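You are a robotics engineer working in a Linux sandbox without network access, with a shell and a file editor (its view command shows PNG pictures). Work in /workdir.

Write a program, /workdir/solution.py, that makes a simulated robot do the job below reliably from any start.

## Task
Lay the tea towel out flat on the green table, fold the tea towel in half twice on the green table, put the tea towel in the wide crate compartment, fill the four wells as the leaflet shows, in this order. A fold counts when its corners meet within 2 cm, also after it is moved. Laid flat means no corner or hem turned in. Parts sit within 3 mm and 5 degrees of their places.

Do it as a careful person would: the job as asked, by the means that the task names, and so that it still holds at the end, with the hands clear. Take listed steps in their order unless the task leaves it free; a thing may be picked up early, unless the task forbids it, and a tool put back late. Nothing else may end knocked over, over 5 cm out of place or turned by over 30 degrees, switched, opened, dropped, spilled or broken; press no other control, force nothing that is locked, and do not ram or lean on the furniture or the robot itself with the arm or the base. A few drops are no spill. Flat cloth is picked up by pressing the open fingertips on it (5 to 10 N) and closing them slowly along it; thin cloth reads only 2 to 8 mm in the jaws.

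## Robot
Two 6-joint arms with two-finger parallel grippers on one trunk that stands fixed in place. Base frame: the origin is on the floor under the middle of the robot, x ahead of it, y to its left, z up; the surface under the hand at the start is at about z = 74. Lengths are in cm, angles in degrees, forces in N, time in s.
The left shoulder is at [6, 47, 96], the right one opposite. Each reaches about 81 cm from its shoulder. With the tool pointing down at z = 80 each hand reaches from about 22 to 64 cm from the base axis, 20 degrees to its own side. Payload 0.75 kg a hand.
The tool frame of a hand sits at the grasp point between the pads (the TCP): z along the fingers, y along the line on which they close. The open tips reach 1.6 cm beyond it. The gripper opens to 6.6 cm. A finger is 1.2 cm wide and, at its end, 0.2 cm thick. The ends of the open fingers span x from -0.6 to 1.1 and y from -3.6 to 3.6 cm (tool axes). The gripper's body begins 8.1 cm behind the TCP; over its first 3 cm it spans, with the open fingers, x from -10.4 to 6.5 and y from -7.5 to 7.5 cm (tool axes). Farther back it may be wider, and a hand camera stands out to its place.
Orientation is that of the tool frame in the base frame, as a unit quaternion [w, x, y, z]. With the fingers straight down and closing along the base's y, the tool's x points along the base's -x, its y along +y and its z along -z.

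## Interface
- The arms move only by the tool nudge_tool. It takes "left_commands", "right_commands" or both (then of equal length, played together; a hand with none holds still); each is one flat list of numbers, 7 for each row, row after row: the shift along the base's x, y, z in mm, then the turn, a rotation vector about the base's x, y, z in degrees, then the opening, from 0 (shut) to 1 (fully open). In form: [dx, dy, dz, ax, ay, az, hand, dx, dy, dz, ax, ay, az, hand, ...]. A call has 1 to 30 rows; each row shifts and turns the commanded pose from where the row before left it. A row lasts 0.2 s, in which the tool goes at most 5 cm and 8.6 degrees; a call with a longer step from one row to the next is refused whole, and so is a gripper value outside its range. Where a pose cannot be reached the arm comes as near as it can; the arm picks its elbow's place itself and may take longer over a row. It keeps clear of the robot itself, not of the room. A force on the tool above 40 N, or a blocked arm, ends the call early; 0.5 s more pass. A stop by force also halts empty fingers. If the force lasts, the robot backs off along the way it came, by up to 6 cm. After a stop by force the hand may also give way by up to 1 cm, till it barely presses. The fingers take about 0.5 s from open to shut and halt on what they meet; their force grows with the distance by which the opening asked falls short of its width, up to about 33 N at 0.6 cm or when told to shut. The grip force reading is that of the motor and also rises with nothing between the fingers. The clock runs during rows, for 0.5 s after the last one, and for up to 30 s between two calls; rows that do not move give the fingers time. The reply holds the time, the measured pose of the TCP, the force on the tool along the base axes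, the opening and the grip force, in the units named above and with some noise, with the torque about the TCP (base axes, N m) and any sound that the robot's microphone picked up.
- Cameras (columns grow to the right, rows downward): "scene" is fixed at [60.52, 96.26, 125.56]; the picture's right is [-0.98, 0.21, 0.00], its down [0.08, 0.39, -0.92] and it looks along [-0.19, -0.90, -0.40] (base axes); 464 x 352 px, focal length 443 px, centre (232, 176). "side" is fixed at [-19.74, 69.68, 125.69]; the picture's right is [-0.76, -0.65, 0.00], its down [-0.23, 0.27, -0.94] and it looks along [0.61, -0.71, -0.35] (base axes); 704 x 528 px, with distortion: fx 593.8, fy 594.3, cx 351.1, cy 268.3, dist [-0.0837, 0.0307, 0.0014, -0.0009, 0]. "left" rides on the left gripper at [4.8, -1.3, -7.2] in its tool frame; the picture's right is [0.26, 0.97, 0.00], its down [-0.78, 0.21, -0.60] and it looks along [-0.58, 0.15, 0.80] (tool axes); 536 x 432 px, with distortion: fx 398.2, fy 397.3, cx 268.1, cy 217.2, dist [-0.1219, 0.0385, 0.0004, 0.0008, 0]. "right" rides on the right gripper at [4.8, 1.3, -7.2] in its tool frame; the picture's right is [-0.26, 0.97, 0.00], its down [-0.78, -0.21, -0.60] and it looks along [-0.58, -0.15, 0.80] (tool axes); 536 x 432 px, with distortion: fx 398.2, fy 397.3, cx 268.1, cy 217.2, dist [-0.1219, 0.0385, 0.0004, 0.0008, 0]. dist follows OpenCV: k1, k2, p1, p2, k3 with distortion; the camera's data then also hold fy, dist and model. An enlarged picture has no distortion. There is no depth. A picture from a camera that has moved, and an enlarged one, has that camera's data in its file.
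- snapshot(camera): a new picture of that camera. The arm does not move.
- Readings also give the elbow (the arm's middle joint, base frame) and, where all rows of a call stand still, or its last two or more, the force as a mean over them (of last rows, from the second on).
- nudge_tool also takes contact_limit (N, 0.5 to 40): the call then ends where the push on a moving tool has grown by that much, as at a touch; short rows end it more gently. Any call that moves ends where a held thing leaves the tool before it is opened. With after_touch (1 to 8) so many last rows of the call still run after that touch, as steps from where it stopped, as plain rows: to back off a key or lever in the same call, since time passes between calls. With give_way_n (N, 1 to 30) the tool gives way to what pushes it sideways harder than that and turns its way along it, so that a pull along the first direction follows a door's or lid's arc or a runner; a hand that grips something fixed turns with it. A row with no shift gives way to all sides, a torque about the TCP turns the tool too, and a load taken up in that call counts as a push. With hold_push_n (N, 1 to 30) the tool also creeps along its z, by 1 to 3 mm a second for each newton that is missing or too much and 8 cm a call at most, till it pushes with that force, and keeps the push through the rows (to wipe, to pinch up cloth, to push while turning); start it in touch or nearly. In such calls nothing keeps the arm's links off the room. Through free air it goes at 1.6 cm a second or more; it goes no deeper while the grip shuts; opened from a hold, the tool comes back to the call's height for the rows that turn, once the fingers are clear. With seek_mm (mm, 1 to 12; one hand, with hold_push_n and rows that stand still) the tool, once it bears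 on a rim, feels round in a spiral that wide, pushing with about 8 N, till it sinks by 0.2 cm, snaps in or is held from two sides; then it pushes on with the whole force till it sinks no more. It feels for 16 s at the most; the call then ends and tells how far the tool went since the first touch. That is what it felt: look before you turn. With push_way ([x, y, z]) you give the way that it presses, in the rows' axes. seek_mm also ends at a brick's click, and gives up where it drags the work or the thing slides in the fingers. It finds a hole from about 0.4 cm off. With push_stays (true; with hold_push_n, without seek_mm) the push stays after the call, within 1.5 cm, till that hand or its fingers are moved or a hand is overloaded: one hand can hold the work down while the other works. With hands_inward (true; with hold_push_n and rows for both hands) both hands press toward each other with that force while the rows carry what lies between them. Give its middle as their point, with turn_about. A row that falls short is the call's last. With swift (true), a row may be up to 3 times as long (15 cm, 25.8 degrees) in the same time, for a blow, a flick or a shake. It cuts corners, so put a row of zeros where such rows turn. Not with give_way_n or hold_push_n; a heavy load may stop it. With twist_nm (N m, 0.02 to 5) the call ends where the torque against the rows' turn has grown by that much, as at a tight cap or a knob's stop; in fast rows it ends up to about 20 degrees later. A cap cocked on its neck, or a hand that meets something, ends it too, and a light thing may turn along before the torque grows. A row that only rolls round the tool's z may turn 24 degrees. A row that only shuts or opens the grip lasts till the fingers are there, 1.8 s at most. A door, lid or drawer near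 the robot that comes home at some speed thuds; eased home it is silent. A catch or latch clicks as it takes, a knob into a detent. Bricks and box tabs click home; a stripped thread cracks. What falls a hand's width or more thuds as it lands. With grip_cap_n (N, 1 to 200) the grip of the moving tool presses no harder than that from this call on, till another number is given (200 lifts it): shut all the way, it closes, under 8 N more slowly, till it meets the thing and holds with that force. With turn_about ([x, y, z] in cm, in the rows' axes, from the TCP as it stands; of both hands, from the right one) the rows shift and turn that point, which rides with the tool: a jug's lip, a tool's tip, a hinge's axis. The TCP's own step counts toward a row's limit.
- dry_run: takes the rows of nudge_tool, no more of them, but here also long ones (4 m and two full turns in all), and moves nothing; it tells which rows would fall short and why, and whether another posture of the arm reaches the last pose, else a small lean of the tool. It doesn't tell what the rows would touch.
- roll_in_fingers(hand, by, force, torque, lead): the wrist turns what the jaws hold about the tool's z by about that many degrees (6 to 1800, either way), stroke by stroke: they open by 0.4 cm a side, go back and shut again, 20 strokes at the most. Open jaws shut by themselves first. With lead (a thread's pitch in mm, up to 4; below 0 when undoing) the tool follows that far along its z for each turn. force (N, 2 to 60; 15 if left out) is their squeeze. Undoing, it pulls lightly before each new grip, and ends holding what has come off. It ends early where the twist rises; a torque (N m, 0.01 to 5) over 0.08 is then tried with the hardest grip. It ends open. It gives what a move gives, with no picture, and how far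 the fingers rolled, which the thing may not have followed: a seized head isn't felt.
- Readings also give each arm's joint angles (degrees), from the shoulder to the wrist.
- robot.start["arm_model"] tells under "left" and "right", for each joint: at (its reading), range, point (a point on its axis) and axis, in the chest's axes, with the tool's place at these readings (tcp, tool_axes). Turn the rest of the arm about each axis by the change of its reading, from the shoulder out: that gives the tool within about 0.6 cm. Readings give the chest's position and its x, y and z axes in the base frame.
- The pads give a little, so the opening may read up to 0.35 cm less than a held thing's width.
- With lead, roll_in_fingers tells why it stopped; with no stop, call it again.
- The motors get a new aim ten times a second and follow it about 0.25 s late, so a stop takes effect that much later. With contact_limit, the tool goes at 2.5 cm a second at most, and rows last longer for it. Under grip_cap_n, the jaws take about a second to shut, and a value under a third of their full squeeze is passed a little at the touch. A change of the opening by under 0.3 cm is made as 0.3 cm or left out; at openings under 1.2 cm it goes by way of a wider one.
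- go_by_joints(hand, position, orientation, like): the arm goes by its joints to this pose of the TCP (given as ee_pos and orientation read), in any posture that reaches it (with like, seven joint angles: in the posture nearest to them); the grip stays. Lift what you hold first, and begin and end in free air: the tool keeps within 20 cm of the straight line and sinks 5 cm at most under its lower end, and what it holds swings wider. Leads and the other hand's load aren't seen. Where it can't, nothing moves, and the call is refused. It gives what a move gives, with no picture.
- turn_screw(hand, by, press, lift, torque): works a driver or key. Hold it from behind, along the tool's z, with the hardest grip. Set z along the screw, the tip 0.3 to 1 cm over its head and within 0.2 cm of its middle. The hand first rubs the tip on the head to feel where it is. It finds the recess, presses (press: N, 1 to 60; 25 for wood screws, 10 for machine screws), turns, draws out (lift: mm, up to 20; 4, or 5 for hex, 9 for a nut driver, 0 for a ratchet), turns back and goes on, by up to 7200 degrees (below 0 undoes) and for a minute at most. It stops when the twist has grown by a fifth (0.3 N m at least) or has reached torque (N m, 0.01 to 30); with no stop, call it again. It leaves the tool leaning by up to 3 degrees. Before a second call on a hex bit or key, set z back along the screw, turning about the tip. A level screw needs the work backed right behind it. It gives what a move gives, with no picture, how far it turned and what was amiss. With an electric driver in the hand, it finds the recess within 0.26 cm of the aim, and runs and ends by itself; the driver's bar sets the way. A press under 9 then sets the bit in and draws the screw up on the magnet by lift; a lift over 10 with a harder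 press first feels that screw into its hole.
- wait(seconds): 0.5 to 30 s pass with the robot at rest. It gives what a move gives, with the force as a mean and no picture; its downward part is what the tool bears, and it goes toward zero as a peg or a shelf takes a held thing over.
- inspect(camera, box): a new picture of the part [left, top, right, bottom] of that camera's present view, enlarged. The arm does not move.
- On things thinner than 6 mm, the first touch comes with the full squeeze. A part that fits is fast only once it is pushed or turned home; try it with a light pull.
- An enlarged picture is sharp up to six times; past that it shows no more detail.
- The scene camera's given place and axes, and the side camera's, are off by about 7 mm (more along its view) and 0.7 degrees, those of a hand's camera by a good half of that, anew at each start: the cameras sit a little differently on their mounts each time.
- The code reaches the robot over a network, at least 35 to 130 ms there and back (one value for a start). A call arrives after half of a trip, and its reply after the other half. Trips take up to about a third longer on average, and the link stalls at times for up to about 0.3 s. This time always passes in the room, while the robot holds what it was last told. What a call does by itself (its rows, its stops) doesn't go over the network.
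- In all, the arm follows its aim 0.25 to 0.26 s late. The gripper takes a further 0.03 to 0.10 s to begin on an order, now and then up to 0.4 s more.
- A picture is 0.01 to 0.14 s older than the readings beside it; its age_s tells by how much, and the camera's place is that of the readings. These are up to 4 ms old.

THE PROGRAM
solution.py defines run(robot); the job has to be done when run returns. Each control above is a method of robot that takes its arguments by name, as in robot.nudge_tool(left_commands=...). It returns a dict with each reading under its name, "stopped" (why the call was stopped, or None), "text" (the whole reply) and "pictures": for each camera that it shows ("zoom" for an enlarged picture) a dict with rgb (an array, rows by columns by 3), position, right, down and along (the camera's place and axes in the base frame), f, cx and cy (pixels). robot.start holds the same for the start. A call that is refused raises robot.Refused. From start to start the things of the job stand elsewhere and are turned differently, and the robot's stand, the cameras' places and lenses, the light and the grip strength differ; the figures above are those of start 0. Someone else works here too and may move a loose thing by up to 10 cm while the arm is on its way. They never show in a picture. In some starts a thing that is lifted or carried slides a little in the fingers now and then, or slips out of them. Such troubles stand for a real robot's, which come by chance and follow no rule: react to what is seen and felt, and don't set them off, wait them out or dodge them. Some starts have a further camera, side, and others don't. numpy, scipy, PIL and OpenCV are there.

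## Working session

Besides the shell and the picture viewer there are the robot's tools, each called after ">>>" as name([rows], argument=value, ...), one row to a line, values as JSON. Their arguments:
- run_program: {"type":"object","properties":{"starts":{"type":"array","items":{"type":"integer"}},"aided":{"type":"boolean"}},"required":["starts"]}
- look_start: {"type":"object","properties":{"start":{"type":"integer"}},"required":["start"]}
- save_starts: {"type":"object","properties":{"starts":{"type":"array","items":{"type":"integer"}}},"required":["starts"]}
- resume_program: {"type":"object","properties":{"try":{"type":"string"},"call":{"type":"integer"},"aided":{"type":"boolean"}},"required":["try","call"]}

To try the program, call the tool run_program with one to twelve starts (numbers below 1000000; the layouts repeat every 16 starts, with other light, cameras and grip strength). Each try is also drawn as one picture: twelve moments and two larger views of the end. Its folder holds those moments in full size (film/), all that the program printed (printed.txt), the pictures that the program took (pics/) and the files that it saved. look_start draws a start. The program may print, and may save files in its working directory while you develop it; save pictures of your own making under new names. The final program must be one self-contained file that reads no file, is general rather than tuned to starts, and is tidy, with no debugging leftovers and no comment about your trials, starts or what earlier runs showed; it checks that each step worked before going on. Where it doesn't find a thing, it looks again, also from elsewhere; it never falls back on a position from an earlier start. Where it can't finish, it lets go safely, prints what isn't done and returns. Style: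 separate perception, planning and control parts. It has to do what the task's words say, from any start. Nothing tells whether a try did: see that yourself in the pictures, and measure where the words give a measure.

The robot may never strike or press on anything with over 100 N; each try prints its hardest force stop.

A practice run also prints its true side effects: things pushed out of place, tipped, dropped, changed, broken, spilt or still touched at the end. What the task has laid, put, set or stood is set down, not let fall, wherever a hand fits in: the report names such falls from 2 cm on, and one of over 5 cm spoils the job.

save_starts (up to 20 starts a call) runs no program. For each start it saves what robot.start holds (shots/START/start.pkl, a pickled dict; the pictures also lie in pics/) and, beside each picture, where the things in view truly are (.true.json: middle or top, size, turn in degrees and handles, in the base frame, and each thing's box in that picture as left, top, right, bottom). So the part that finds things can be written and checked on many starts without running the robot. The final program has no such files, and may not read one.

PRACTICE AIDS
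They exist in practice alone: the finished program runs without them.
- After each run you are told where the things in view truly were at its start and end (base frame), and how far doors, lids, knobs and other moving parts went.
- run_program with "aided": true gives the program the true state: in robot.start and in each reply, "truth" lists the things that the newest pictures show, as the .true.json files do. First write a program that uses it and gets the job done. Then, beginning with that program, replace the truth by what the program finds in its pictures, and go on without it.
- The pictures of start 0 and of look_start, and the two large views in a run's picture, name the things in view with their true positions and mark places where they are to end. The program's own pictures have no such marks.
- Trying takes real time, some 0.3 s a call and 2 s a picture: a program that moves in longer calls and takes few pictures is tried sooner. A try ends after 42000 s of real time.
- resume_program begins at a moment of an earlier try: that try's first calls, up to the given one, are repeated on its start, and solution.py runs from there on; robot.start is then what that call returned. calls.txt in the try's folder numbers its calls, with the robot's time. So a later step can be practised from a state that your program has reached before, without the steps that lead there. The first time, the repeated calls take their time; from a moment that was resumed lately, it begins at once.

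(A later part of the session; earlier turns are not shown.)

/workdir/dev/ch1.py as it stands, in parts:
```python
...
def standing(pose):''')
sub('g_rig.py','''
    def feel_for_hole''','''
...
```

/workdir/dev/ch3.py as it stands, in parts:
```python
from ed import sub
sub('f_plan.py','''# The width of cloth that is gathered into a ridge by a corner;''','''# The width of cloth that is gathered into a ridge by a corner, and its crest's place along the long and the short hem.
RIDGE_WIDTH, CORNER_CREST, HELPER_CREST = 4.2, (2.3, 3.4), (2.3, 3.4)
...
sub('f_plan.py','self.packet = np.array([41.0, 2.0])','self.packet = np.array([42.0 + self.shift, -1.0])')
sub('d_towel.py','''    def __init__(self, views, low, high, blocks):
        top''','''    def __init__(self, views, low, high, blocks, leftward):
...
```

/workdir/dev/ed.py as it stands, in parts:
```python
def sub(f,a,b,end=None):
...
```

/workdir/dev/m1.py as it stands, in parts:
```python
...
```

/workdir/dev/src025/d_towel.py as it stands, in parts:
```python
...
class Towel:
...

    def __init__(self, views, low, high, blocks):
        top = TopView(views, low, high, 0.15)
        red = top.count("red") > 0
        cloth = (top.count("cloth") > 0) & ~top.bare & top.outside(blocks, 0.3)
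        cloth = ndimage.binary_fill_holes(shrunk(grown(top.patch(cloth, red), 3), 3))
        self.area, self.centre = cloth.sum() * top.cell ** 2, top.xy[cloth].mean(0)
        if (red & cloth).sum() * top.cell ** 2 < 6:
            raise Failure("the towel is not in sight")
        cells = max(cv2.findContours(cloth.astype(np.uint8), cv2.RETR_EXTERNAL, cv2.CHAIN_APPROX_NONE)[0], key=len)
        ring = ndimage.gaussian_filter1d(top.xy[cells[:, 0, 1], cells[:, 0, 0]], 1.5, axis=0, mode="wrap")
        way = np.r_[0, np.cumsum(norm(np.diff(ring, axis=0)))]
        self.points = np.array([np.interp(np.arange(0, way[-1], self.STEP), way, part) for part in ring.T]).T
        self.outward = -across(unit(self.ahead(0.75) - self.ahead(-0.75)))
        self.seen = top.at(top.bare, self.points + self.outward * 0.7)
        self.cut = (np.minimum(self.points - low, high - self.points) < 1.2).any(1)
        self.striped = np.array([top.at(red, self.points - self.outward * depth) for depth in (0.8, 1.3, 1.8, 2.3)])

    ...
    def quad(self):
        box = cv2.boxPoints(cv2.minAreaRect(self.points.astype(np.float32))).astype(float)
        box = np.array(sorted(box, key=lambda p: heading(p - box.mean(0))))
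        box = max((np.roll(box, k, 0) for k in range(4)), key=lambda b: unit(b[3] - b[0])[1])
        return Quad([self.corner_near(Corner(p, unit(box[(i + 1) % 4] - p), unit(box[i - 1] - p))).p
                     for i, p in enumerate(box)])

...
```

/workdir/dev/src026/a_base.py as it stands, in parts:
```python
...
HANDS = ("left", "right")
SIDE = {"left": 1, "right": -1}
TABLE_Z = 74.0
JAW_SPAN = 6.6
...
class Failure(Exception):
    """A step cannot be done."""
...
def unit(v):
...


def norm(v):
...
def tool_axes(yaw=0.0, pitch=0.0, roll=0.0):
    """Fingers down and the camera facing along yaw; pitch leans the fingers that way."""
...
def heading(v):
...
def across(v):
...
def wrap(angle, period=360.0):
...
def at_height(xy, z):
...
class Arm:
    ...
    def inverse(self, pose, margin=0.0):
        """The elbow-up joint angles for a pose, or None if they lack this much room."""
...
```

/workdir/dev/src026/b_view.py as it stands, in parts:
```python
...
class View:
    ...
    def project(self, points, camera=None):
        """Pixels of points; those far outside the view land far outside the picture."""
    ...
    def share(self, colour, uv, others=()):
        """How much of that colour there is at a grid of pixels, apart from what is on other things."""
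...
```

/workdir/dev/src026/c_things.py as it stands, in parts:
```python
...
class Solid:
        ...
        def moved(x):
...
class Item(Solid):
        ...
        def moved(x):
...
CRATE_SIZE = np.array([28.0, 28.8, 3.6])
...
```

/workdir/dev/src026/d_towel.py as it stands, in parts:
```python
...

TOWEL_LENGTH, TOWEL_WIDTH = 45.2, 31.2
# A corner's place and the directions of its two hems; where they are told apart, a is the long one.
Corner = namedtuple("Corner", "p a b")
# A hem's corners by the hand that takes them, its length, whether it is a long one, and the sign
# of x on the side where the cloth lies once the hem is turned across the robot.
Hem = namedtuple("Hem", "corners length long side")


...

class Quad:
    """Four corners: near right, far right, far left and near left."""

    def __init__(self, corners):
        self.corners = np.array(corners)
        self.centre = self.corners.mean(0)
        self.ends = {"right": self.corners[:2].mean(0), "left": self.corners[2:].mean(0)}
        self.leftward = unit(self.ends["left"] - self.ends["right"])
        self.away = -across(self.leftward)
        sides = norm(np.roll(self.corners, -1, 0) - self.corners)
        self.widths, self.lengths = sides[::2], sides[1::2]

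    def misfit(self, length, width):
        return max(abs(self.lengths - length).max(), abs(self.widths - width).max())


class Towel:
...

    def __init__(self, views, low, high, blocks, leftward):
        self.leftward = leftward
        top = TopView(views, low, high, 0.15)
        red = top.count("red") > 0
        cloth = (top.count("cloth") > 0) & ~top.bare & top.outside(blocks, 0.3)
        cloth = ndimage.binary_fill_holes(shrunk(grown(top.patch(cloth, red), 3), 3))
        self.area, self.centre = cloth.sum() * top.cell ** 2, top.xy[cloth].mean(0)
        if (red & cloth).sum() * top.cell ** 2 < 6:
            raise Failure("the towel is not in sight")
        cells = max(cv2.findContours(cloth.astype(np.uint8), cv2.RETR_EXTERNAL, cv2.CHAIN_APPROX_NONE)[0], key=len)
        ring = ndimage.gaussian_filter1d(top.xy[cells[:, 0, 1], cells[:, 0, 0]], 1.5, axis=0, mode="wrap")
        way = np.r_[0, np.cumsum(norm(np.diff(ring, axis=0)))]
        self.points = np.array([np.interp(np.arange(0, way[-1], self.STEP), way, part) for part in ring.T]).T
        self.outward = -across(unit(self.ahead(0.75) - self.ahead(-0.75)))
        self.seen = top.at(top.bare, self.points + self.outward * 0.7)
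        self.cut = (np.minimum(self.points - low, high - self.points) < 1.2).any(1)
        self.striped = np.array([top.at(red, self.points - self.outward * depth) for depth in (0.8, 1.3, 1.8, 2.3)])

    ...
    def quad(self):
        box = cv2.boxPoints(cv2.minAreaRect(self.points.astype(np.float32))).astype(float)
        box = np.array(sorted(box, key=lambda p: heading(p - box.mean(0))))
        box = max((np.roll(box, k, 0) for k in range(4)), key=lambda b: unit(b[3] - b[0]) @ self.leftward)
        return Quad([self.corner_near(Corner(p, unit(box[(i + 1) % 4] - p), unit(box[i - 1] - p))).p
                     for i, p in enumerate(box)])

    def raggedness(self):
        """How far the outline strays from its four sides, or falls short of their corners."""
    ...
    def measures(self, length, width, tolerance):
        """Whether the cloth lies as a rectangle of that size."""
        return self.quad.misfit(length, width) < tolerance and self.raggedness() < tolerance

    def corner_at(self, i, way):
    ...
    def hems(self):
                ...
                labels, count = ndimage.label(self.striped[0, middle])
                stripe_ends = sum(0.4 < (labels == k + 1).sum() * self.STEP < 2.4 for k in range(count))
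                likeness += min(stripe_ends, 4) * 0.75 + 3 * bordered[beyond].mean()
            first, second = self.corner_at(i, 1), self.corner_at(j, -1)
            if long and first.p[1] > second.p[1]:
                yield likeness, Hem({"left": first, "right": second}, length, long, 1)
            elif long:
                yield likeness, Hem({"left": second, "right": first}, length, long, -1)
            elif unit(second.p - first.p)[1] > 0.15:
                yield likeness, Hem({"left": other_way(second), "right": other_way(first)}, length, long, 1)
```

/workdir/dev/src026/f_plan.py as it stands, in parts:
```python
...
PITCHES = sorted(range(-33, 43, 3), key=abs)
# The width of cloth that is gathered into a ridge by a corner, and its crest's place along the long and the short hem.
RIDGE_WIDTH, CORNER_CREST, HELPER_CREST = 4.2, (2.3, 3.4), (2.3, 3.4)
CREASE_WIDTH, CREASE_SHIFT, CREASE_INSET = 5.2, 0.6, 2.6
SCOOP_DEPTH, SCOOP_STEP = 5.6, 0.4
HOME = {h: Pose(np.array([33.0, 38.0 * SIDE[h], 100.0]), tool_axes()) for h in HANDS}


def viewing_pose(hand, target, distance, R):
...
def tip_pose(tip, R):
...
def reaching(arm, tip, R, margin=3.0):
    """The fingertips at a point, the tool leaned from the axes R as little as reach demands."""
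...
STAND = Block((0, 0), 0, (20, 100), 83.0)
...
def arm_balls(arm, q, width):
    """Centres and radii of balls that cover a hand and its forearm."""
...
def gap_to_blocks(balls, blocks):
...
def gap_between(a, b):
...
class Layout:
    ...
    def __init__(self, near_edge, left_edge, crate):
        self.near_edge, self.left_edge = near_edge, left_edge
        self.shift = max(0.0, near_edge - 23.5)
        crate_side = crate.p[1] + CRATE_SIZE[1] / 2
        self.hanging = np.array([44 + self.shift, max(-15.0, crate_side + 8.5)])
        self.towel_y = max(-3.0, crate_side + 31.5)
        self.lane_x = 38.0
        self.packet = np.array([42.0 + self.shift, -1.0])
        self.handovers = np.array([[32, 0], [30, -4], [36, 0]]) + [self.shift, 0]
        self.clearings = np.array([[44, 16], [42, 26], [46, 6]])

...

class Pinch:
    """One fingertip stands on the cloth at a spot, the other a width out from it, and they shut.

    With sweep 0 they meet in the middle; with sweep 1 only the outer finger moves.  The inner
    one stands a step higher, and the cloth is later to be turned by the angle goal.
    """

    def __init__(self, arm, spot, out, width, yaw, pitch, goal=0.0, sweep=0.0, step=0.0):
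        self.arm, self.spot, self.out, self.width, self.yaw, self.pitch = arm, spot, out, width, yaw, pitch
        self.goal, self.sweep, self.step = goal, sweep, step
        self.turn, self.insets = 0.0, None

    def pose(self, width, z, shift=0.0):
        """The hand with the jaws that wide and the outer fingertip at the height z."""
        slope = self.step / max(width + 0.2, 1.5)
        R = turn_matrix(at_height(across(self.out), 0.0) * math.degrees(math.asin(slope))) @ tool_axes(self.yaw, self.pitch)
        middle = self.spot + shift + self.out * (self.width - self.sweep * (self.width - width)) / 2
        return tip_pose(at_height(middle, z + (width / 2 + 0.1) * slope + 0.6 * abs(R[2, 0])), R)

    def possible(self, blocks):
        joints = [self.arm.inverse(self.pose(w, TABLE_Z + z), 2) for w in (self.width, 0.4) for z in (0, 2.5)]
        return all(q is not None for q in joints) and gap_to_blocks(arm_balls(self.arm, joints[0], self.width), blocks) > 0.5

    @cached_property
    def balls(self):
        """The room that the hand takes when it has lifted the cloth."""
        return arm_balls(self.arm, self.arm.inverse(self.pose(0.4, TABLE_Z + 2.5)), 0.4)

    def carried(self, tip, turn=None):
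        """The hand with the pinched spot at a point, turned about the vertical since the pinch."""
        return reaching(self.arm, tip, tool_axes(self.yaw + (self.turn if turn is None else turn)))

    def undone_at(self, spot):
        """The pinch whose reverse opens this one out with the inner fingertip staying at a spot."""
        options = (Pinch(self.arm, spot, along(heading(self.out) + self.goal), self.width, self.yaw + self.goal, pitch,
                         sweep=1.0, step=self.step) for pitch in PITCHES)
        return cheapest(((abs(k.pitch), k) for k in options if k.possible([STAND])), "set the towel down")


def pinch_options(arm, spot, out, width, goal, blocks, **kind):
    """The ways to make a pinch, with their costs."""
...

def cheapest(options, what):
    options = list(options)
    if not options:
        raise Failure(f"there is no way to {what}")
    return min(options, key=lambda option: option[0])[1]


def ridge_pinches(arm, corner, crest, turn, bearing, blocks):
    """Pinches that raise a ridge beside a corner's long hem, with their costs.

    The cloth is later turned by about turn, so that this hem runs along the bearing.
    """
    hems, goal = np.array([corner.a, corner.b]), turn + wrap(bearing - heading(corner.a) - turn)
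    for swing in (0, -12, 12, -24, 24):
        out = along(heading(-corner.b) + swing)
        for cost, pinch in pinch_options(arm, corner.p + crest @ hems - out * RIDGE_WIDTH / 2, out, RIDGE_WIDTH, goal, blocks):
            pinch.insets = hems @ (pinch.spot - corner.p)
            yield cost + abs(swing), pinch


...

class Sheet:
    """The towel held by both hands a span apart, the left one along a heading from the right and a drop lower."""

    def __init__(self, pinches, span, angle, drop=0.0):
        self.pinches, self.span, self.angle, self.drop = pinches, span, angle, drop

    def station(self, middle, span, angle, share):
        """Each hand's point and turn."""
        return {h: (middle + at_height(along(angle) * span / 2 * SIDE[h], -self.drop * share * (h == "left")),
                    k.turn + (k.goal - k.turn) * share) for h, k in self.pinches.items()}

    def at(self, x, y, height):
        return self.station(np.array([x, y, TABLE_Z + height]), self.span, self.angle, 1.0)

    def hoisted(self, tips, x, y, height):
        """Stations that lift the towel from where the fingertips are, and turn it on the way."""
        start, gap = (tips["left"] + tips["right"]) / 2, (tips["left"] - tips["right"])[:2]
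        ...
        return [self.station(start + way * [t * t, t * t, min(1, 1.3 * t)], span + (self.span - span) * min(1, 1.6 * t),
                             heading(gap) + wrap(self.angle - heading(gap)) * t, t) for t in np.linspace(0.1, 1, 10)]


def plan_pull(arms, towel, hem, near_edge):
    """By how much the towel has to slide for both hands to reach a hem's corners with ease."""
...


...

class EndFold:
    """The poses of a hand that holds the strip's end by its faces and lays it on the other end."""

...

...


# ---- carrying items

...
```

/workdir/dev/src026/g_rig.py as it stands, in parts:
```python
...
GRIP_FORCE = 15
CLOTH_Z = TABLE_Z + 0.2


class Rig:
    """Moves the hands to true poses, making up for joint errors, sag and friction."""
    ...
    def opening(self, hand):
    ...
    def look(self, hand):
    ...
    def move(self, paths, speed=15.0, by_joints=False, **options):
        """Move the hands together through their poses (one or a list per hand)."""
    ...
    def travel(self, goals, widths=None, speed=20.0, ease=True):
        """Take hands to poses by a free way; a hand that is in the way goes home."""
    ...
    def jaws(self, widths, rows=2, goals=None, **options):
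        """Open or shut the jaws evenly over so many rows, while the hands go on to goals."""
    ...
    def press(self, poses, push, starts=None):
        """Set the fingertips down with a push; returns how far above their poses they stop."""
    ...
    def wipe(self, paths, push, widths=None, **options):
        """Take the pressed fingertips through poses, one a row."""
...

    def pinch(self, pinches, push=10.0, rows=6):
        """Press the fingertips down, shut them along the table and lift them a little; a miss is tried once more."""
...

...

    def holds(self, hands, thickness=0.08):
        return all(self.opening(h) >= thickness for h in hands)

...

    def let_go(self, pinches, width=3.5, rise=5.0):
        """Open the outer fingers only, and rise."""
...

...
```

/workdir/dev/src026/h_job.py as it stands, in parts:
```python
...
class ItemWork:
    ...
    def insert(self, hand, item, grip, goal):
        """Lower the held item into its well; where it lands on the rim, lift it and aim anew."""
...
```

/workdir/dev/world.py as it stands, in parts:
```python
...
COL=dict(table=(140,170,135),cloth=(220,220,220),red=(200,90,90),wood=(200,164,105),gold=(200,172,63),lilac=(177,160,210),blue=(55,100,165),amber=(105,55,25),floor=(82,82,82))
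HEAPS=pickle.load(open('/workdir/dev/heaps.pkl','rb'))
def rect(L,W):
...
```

```bash
cd /workdir/runs; for d in 026_*; do awk -v d=${d#026_start} '/UNFOLD/{u=1;n=0} u&&/pinched [lr] tip/{for(i=1;i<=NF;i++) if($i=="op") s=s" "$(i+1); n++} u&&/ironed open/{for(i=1;i<=NF;i++) if($i=="open") s=s" o"$(i+1)" |"; u=0} u&&/FAILURE/{s=s" F|";u=0} END{print d, s}' $d/dev.txt; done; ls /tmp/states | wc -l; cat ../dev/hm.py | head -30
```

```text
144  0.24 0.24 o0.87 | 0.24 0.24 o0.91 |
145  0.36 0.24 o0.47 | 0.2 0.2 o0.93 | 0.22 0.18 o0.97 |
146  0.22 0.22 o0.89 | 0.24 0.21 o0.85 |
147  0.21 0.24 o0.97 | 0.24 0.36 o0.57 | 0.24 0.18 o0.88 |
148 
149 
150  0.21 0.22 o0.88 | 0.87 0.29 o0.51 |
151  0.22 0.16 o0.97 | 0.19 0.22 o0.93 |
153  0.26 0.2 o0.51 | 0.24 0.22 o0.95 |
154  0.26 0.26 o0.91 |
157 
158  0.27 0.32 o0.59 |
48
"""how well the hem choice does on cached states"""
from m1 import *
def towels(test):
    for f in sorted(glob.glob('/tmp/states/*.pkl')):
        for s in pickle.load(open(f,'rb')):
            if test(s):
                try: s['towel']=Towel(s['views'],np.array([s['ne']+.8,-50]),np.array([78,s['le']-1.5]),s['blocks'],along(90))
                except Failure: continue
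                yield s
def truth_of(hem,C):
    d=[norm(C[:,:2]-hem.corners[h].p) for h in HANDS]
    pairs=[(1,2),(0,3)] if hem.long else [(0,1),(2,3)]
    return min(max(d[0][a],d[1][b]) for p in pairs for a,b in (p,p[::-1]))
if __name__=='__main__':
    for s in towels(lambda s:s['stage'] in('flatten','clear_table') and s['open']<.8):
        t=s['towel']; H=sorted(t.hems(),key=lambda h:-h[0]-h[1].long*(1+.4*h[1].side))
        print(s['run'].replace('start',''),s['n'],'A%.0f'%t.area,' '.join('%s%.1f%s'%('L' if h.long else 'S',k,'ok' if e<2.5 else '~' if e<6 else 'X') for k,h in H[:4] for e in [truth_of(h,s['C'])]))
```

```bash
cd /workdir/dev; cat > /tmp/e1.py <<'EOF'
import sys; sys.path.insert(0,'/workdir/dev')
from ed import sub
# ---------------- towel perception
f='d_towel.py'
sub(f,'''TOWEL_LENGTH, TOWEL_WIDTH = 45.2, 31.2
''','''TOWEL_LENGTH, TOWEL_WIDTH = 45.2, 31.2
# The stripes run lengthwise; the middle one lies a little to one side of the middle line.
STRIPE_PITCH, STRIPE_OFFSET = 4.9, 0.7
''')
sub(f,'''# A hem's corners by the hand that takes them, its length, whether it is a long one, and the sign
# of x on the side where the cloth lies once the hem is turned across the robot.
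Hem = namedtuple("Hem", "corners length long side")
''','''# A hem's corners by the hand that takes them, its length, whether it is a long one, the sign of x on the side
# where the cloth lies once the hem is turned across the robot, and how far other cloth shows beyond each corner.
Hem = namedtuple("Hem", "corners length long side overlaps", defaults=[dict.fromkeys(HANDS, 0.0)])
''')
sub(f,'''class Quad:
''','''def colour_along(views, colour, p, way, distances):
    """How much of a colour the views show at these distances from a point along a way."""
    grid = at_height(p + distances[:, None, None] * way + np.linspace(-0.6, 0.6, 7)[:, None] * across(way), TABLE_Z + 0.3)
    return sum(view.share(colour, view.project(grid)).mean(1) for view in views)


def distance_to_stripe(views, p, way):
    """How far along a way the nearest stripe lies from a point, or None if no stripes show there."""
    distances = np.arange(-STRIPE_PITCH, STRIPE_PITCH, 0.05)
    wave = colour_along(views, "red", p, way, distances) @ np.exp(2j * np.pi * distances / STRIPE_PITCH)
    return np.angle(wave) * STRIPE_PITCH / (2 * np.pi) if abs(wave) > 3 else None


def distance_to_table(view, p, way):
    """How far along a way the cloth reaches from a point, or None if it does not end nearby."""
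    distances = np.arange(0, 8, 0.05)
    bare = colour_along([view], "table", p, way, distances) > 0.5
    return distances[bare.argmax()] if bare.any() else None


class Quad:
''')
sub(f,'''        self.leftward = leftward
        top = TopView''','''        self.views = views
        top = TopView''')
sub(f,"def __init__(self, views, low, high, blocks, leftward):","def __init__(self, views, low, high, blocks):")
sub(f,"key=lambda b: unit(b[3] - b[0]) @ self.leftward)","key=lambda b: unit(b[3] - b[0])[1])")
sub(f,'''        return self.quad.misfit(length, width) < tolerance and self.raggedness() < tolerance
''','''        return self.quad.misfit(length, width) < tolerance + 0.25 and self.raggedness() < tolerance

    def middle_stripe(self):
        """How far beyond the flat towel's middle line its middle stripe lies."""
        found = [distance_to_stripe(self.views, self.quad.centre + self.quad.leftward * y, self.quad.away) for y in (-18, -9, 0, 9, 18)]
        return math.copysign(STRIPE_OFFSET, sum(distance or 0.0 for distance in found))

    def fold_errors(self, hand, stripe):
        """At one end of the lengthwise fold: by how much the upper hem falls short of the lower, and overshoots it.

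        The stripes tell where the upper layer's hem and the towel's middle line are.
        """
        inward, away = self.quad.leftward * -SIDE[hand], self.quad.away
        p = self.quad.ends[hand] + inward * 2.2
        distance, local = distance_to_stripe(self.views, p, away), (self.points - p) @ np.array([away, inward]).T
        sides = local[self.seen & (local[:, 1] > -1.2) & (local[:, 1] < 2.5), 0]
        if distance is None or not (sides < 0).any() or not (sides > 0).any():
            raise Failure("the folded towel's end is not in sight")
        middle = TOWEL_WIDTH / 4 + wrap(distance - stripe - TOWEL_WIDTH / 4, STRIPE_PITCH)
        return middle - TOWEL_WIDTH / 2 - np.median(sides[sides < 0]), 2 * (np.percentile(sides[sides > 0], 75) - middle)

    def fold_mismatch(self, stripe):
        """How far the corners of the lengthwise fold are from meeting."""
        short, long = np.transpose([self.fold_errors(hand, stripe) for hand in HANDS])
        return math.hypot(max(abs(short).max(), long.max() - 0.3), max(0.0, self.quad.lengths[1] - TOWEL_LENGTH - 0.4))

    def upper_hem(self, stripe):
        """The hem on top of the lengthwise fold."""
        quad = self.quad
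        overlaps = {h: float(np.clip(self.fold_errors(h, stripe)[0] - 0.2, 0, 3)) for h in HANDS}
        corners = {h: Corner(p + quad.away * overlaps[h], quad.leftward * -SIDE[h], quad.away) for h, p in zip(HANDS, quad.corners[[3, 0]])}
        return Hem(corners, TOWEL_LENGTH, True, 1, overlaps)
''')
sub(f,"elif unit(second.p - first.p)[1] > 0.15:","elif unit(second.p - first.p)[1] > -0.35:")

# ---------------- planning
f='f_plan.py'
sub(f,'''# The width of cloth that is gathered''','''# The width of cloth that is gathered into a ridge by a corner, and its crest's place along the long and the short hem.
RIDGE_WIDTH, CORNER_CREST = 4.2, (2.3, 2.9)
# The same for the ridge on the towel's middle line, and its place from the towel's end.
CREASE_WIDTH, CREASE_INSET = 4.8, 2.0
# The web between the crate's two middle wells, by which it is moved.
WEB, WEB_WIDTH = np.array([-0.55, -10.55]), 4.2
''',end='HOME = ')
sub(f,'''        self.packet = np.array([42.0 + self.shift, -1.0])
''','''        self.turntable = np.array([40 + self.shift, self.towel_y + 14])
        self.dock = np.array([min(crate.p[0], 44.0), min(left_edge - 36.5, 4.0)])
''')
sub(f,'class Pinch:','''class Pinch:
    """One fingertip stands on the cloth at a spot, the other a width out from it, and they shut.

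    With sweep 0 they meet in the middle; with sweep 1 only the outer finger moves.  The cloth
    is later to be turned by the angle goal.
    """

    def __init__(self, arm, spot, out, width, yaw, pitch, goal=0.0, sweep=0.0):
        self.arm, self.spot, self.out, self.width, self.yaw, self.pitch = arm, spot, out, width, yaw, pitch
        self.goal, self.sweep, self.turn = goal, sweep, 0.0
        # For a pinch by a corner: the spot's place along its hems, and the way from the crest out to the bare table.
        self.insets = self.margin = None

    @property
    def crest(self):
        return self.spot + self.out * self.width / 2

    def pose(self, width, z, shift=0.0):
        """The hand with the jaws that wide and the fingertips at the height z."""
        R = tool_axes(self.yaw, self.pitch)
        middle = self.crest + shift - self.out * self.sweep * (self.width - width) / 2
        return tip_pose(at_height(middle, z + 0.6 * abs(R[2, 0])), R)

    def possible(self, blocks, draw=0.0):
        steps = (self.width, 0, 0.0), (0.4, 0, 0.0), (0.4, 2.5, 0.0), (self.width, 0, draw), (self.width, 4, draw)
        joints = [self.arm.inverse(self.pose(width, TABLE_Z + z, shift), 2) for width, z, shift in steps]
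        return all(q is not None for q in joints) and gap_to_blocks(arm_balls(self.arm, joints[0], self.width), blocks) > 0.5

    @cached_property
    def balls(self):
        """The room that the hand takes when it has lifted the cloth."""
        return arm_balls(self.arm, self.arm.inverse(self.pose(0.4, TABLE_Z + 2.5)), 0.4)

    def carried(self, tip, turn=None):
        """The hand with the pinched spot at a point, turned about the vertical since the pinch."""
        return reaching(self.arm, tip, tool_axes(self.yaw + (self.turn if turn is None else turn)))

    def undone_at(self, spot, draw):
        """The pinch whose reverse opens this one out from a spot, with room for a draw after it."""
        options = (Pinch(self.arm, spot, along(heading(self.out) + self.goal), self.width, self.yaw + self.goal, pitch, sweep=1.0)
                   for pitch in PITCHES)
        return cheapest(((abs(k.pitch), k) for k in options if k.possible([STAND], draw)), "set the towel down")


def pinch_options(arm, crest, out, width, goal, blocks):
    """The ways to make a pinch, with their costs; each leaves room to be aimed a little farther out or in."""
    bearing = heading(crest - arm.shoulder[:2])
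    for flip in (90, -90):
        yaw = bearing + wrap(heading(out) + flip - bearing)
        roll = max(abs(yaw - bearing), abs(yaw + goal - bearing))
        options = (Pinch(arm, crest - out * width / 2, out, width, yaw, pitch, goal) for pitch in PITCHES)
        for pinch in itertools.islice((k for k in options if k.possible(blocks, out * np.sign(out @ along(bearing)))), 1):
            yield abs(pinch.pitch) + 0.1 * roll + 2 * max(0, roll - 135), pinch


''',end='def cheapest(')
sub(f,'def ridge_pinches(','''def turn_between(start, end):
    """The turn from one heading to another, counter-clockwise unless the other way is under a quarter turn."""
    return (end - start + 90) % 360 - 90


def ridge_pinches(arm, corner, overlap, turn, bearing, blocks):
    """Pinches that raise a ridge beside a corner's long hem, with their costs.

    The cloth is later turned by about turn, so that this hem runs along the bearing.
    """
    hems, goal = np.array([corner.a, corner.b]), turn + wrap(bearing - heading(corner.a) - turn)
    for swing in (0, -12, 12, -24, 24):
        out = along(heading(-corner.b) + swing)
        for cost, pinch in pinch_options(arm, corner.p + CORNER_CREST @ hems, out, RIDGE_WIDTH, goal, blocks):
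            pinch.insets, pinch.margin = hems @ (pinch.spot - corner.p), (CORNER_CREST[1] + overlap) / -(out @ corner.b)
            yield cost + abs(swing), pinch


def plan_hem_pinches(arms, hem, blocks):
    """Pinches on both corners of a hem that keep the hands apart, or None if they cannot reach them."""
    turn = turn_between(heading(hem.corners["left"].p - hem.corners["right"].p), 90 if hem.long else 180)
    bearings = {"left": -90, "right": 90 if hem.long else -115}
    options = [ridge_pinches(arms[h], hem.corners[h], hem.overlaps[h], turn, bearings[h], blocks) for h in HANDS]
    pairs = [(a_cost + b_cost + 8 * max(0, 2 - gap), {"left": a, "right": b})
             for (a_cost, a), (b_cost, b) in itertools.product(*options) for gap in [gap_between(a.balls, b.balls)] if gap > 0]
    return cheapest(pairs, "pinch the towel's corners") if pairs else None


def plan_crease_pinch(arm, quad, blocks):
    """A pinch that raises the flat towel's middle line near one end."""
    crest = quad.ends[arm.hand] - quad.leftward * SIDE[arm.hand] * CREASE_INSET
    return cheapest(pinch_options(arm, crest, quad.away, CREASE_WIDTH, wrap(90 - heading(quad.leftward)), blocks),
                    "pinch the towel's middle")


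''',end='class Sheet:')
sub(f,"heading(gap) + wrap(self.angle - heading(gap)) * t, t)","heading(gap) + turn_between(heading(gap), self.angle) * t, t)")
sub(f,'def plan_pull(','''def plan_hem(arms, towel, last_side, near_edge):
    """The hem to hang the towel by next, and the pull that would bring it within easy reach.

    A clear long hem saves a step; of the two, the one that was cast free last has the smoother corners.
    """
    def cost(likeness, hem, pull):
        bonus = (1 + 0.4 * hem.side if likeness >= 9 else -2) - 3 * (hem.side == last_side)
        return norm(pull) / 25 - likeness - hem.long * bonus

    options = [(likeness, hem, plan_pull(arms, towel, hem, near_edge)) for likeness, hem in towel.hems()]
    return cheapest(((cost(*option), option[1:]) for option in options), "take the towel by a hem")


def plan_pull(''')
sub(f,'class EndFold:','''class EndHold:
    """The poses of a hand that holds the folded towel's end by its faces, that deep in the jaws."""

    def __init__(self, arm, end, way, depth):
        self.arm, self.end, self.way, self.depth = arm, end, way, depth

    def at(self, beyond, height, roll):
        """The fingertips so far along the way from where they have the cloth at that end, rolled as reach allows."""
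        tip = at_height(self.end + self.way * (self.depth + beyond), TABLE_Z + height)
        poses = [tip_pose(tip, tool_axes(heading(self.way) - 90, 0, roll + more)) for more in sorted(range(-38, 39, 2), key=abs)]
        return next((pose for pose in poses if self.arm.inverse(pose, 1) is not None), poses[0])

    def along(self, *steps):
        return [self.at(*step) for step in steps]


def in_crate(crate, xy):
    """A place that is given in the crate's axes."""
    return crate.p[:2] + crate.R[:2, :2] @ xy


def web_grip(crate):
    """The right hand with a finger in each of the crate's two middle wells."""
    return tip_pose(at_height(in_crate(crate, WEB), TABLE_Z + CRATE_SIZE[2] - 1.4), tool_axes(heading(crate.R[:, 0]) + 90))


''',end='# ---- carrying items')

# ---------------- control
f='g_rig.py'
sub(f,'    def pinch(self, pinches, push=10.0, rows=6):','''    def gather(self, pinches, push, rows=6):
        """Press the fingertips down, shut them along the table and lift them a little."""
        level = self.press({h: k.pose(k.width, CLOTH_Z) for h, k in pinches.items()}, push)
        widths = {h: [k.width, *np.linspace(k.width, 0, rows + 1), 0, 0] for h, k in pinches.items()}
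        self.wipe({h: [k.pose(max(0.4, w), CLOTH_Z + level[h]) for w in widths[h][:-1]] for h, k in pinches.items()},
                  push, {h: steps[1:] for h, steps in widths.items()}, grip_cap_n=200)
        self.move({h: k.pose(0.4, CLOTH_Z + 2.5) for h, k in pinches.items()}, 7, ease=False)

    def pinch(self, pinches, aim):
        """Pinch up the cloth where aim(view, pinch) says; a pinch that reads empty or too thick is made anew."""
        self.travel({h: k.pose(k.width, CLOTH_Z + 4) for h, k in pinches.items()}, {h: k.width for h, k in pinches.items()})
        push = 10.0
        for thickest in (RIDGE_THICKNESS, JAW_SPAN):
            for hand, pinch in pinches.items():
                pinch.spot = pinch.spot + pinch.out * aim(self.look(hand), pinch)
            self.gather(pinches, push)
            pinches = {h: k for h, k in pinches.items() if not self.holds([h]) or self.opening(h) > thickest}
            if not pinches:
                return
            push = 8.0 if self.holds(pinches) else 15.0
            self.unpinch(pinches, dict.fromkeys(pinches, 0.0))
        raise Failure("a pinch missed the towel")

    def unpinch(self, pinches, draws, push=7.0, rows=6):
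        """Set pinched ridges down, open them out along the table, and draw the cloth taut."""
        z, shares = CLOTH_Z, np.linspace(0, 1, rows + 1)[1:]
        level = self.press({h: k.pose(0.4, z) for h, k in pinches.items()}, push,
                           {h: k.pose(0.4, z + 1.6, k.out * k.sweep) for h, k in pinches.items()})
        widths = {h: 0.4 + (k.width - 0.4) * shares for h, k in pinches.items()}
        self.wipe({h: [k.pose(w, z + level[h]) for w in [0.4, *widths[h]]]
                   + [k.pose(k.width, z + level[h], draws[h] * t) for t in (0, 0.25, 0.5, 0.75, 1, 1)]
                   for h, k in pinches.items()}, push, widths)
        self.move({h: k.pose(k.width, z + 4, draws[h]) for h, k in pinches.items()}, 8)

''',end='    def holds(')
sub(f,"CLOTH_Z = TABLE_Z + 0.2\n","CLOTH_Z = TABLE_Z + 0.2\n# The most that the jaws read on a ridge of a single layer.\nRIDGE_THICKNESS = 0.3\n")
sub(f,"def let_go(self, pinches, width=3.5, rise=5.0):","def let_go(self, pinches, width=3.5, rise=7.0):")
EOF
python3 /tmp/e1.py
```

```text
(no output)
```

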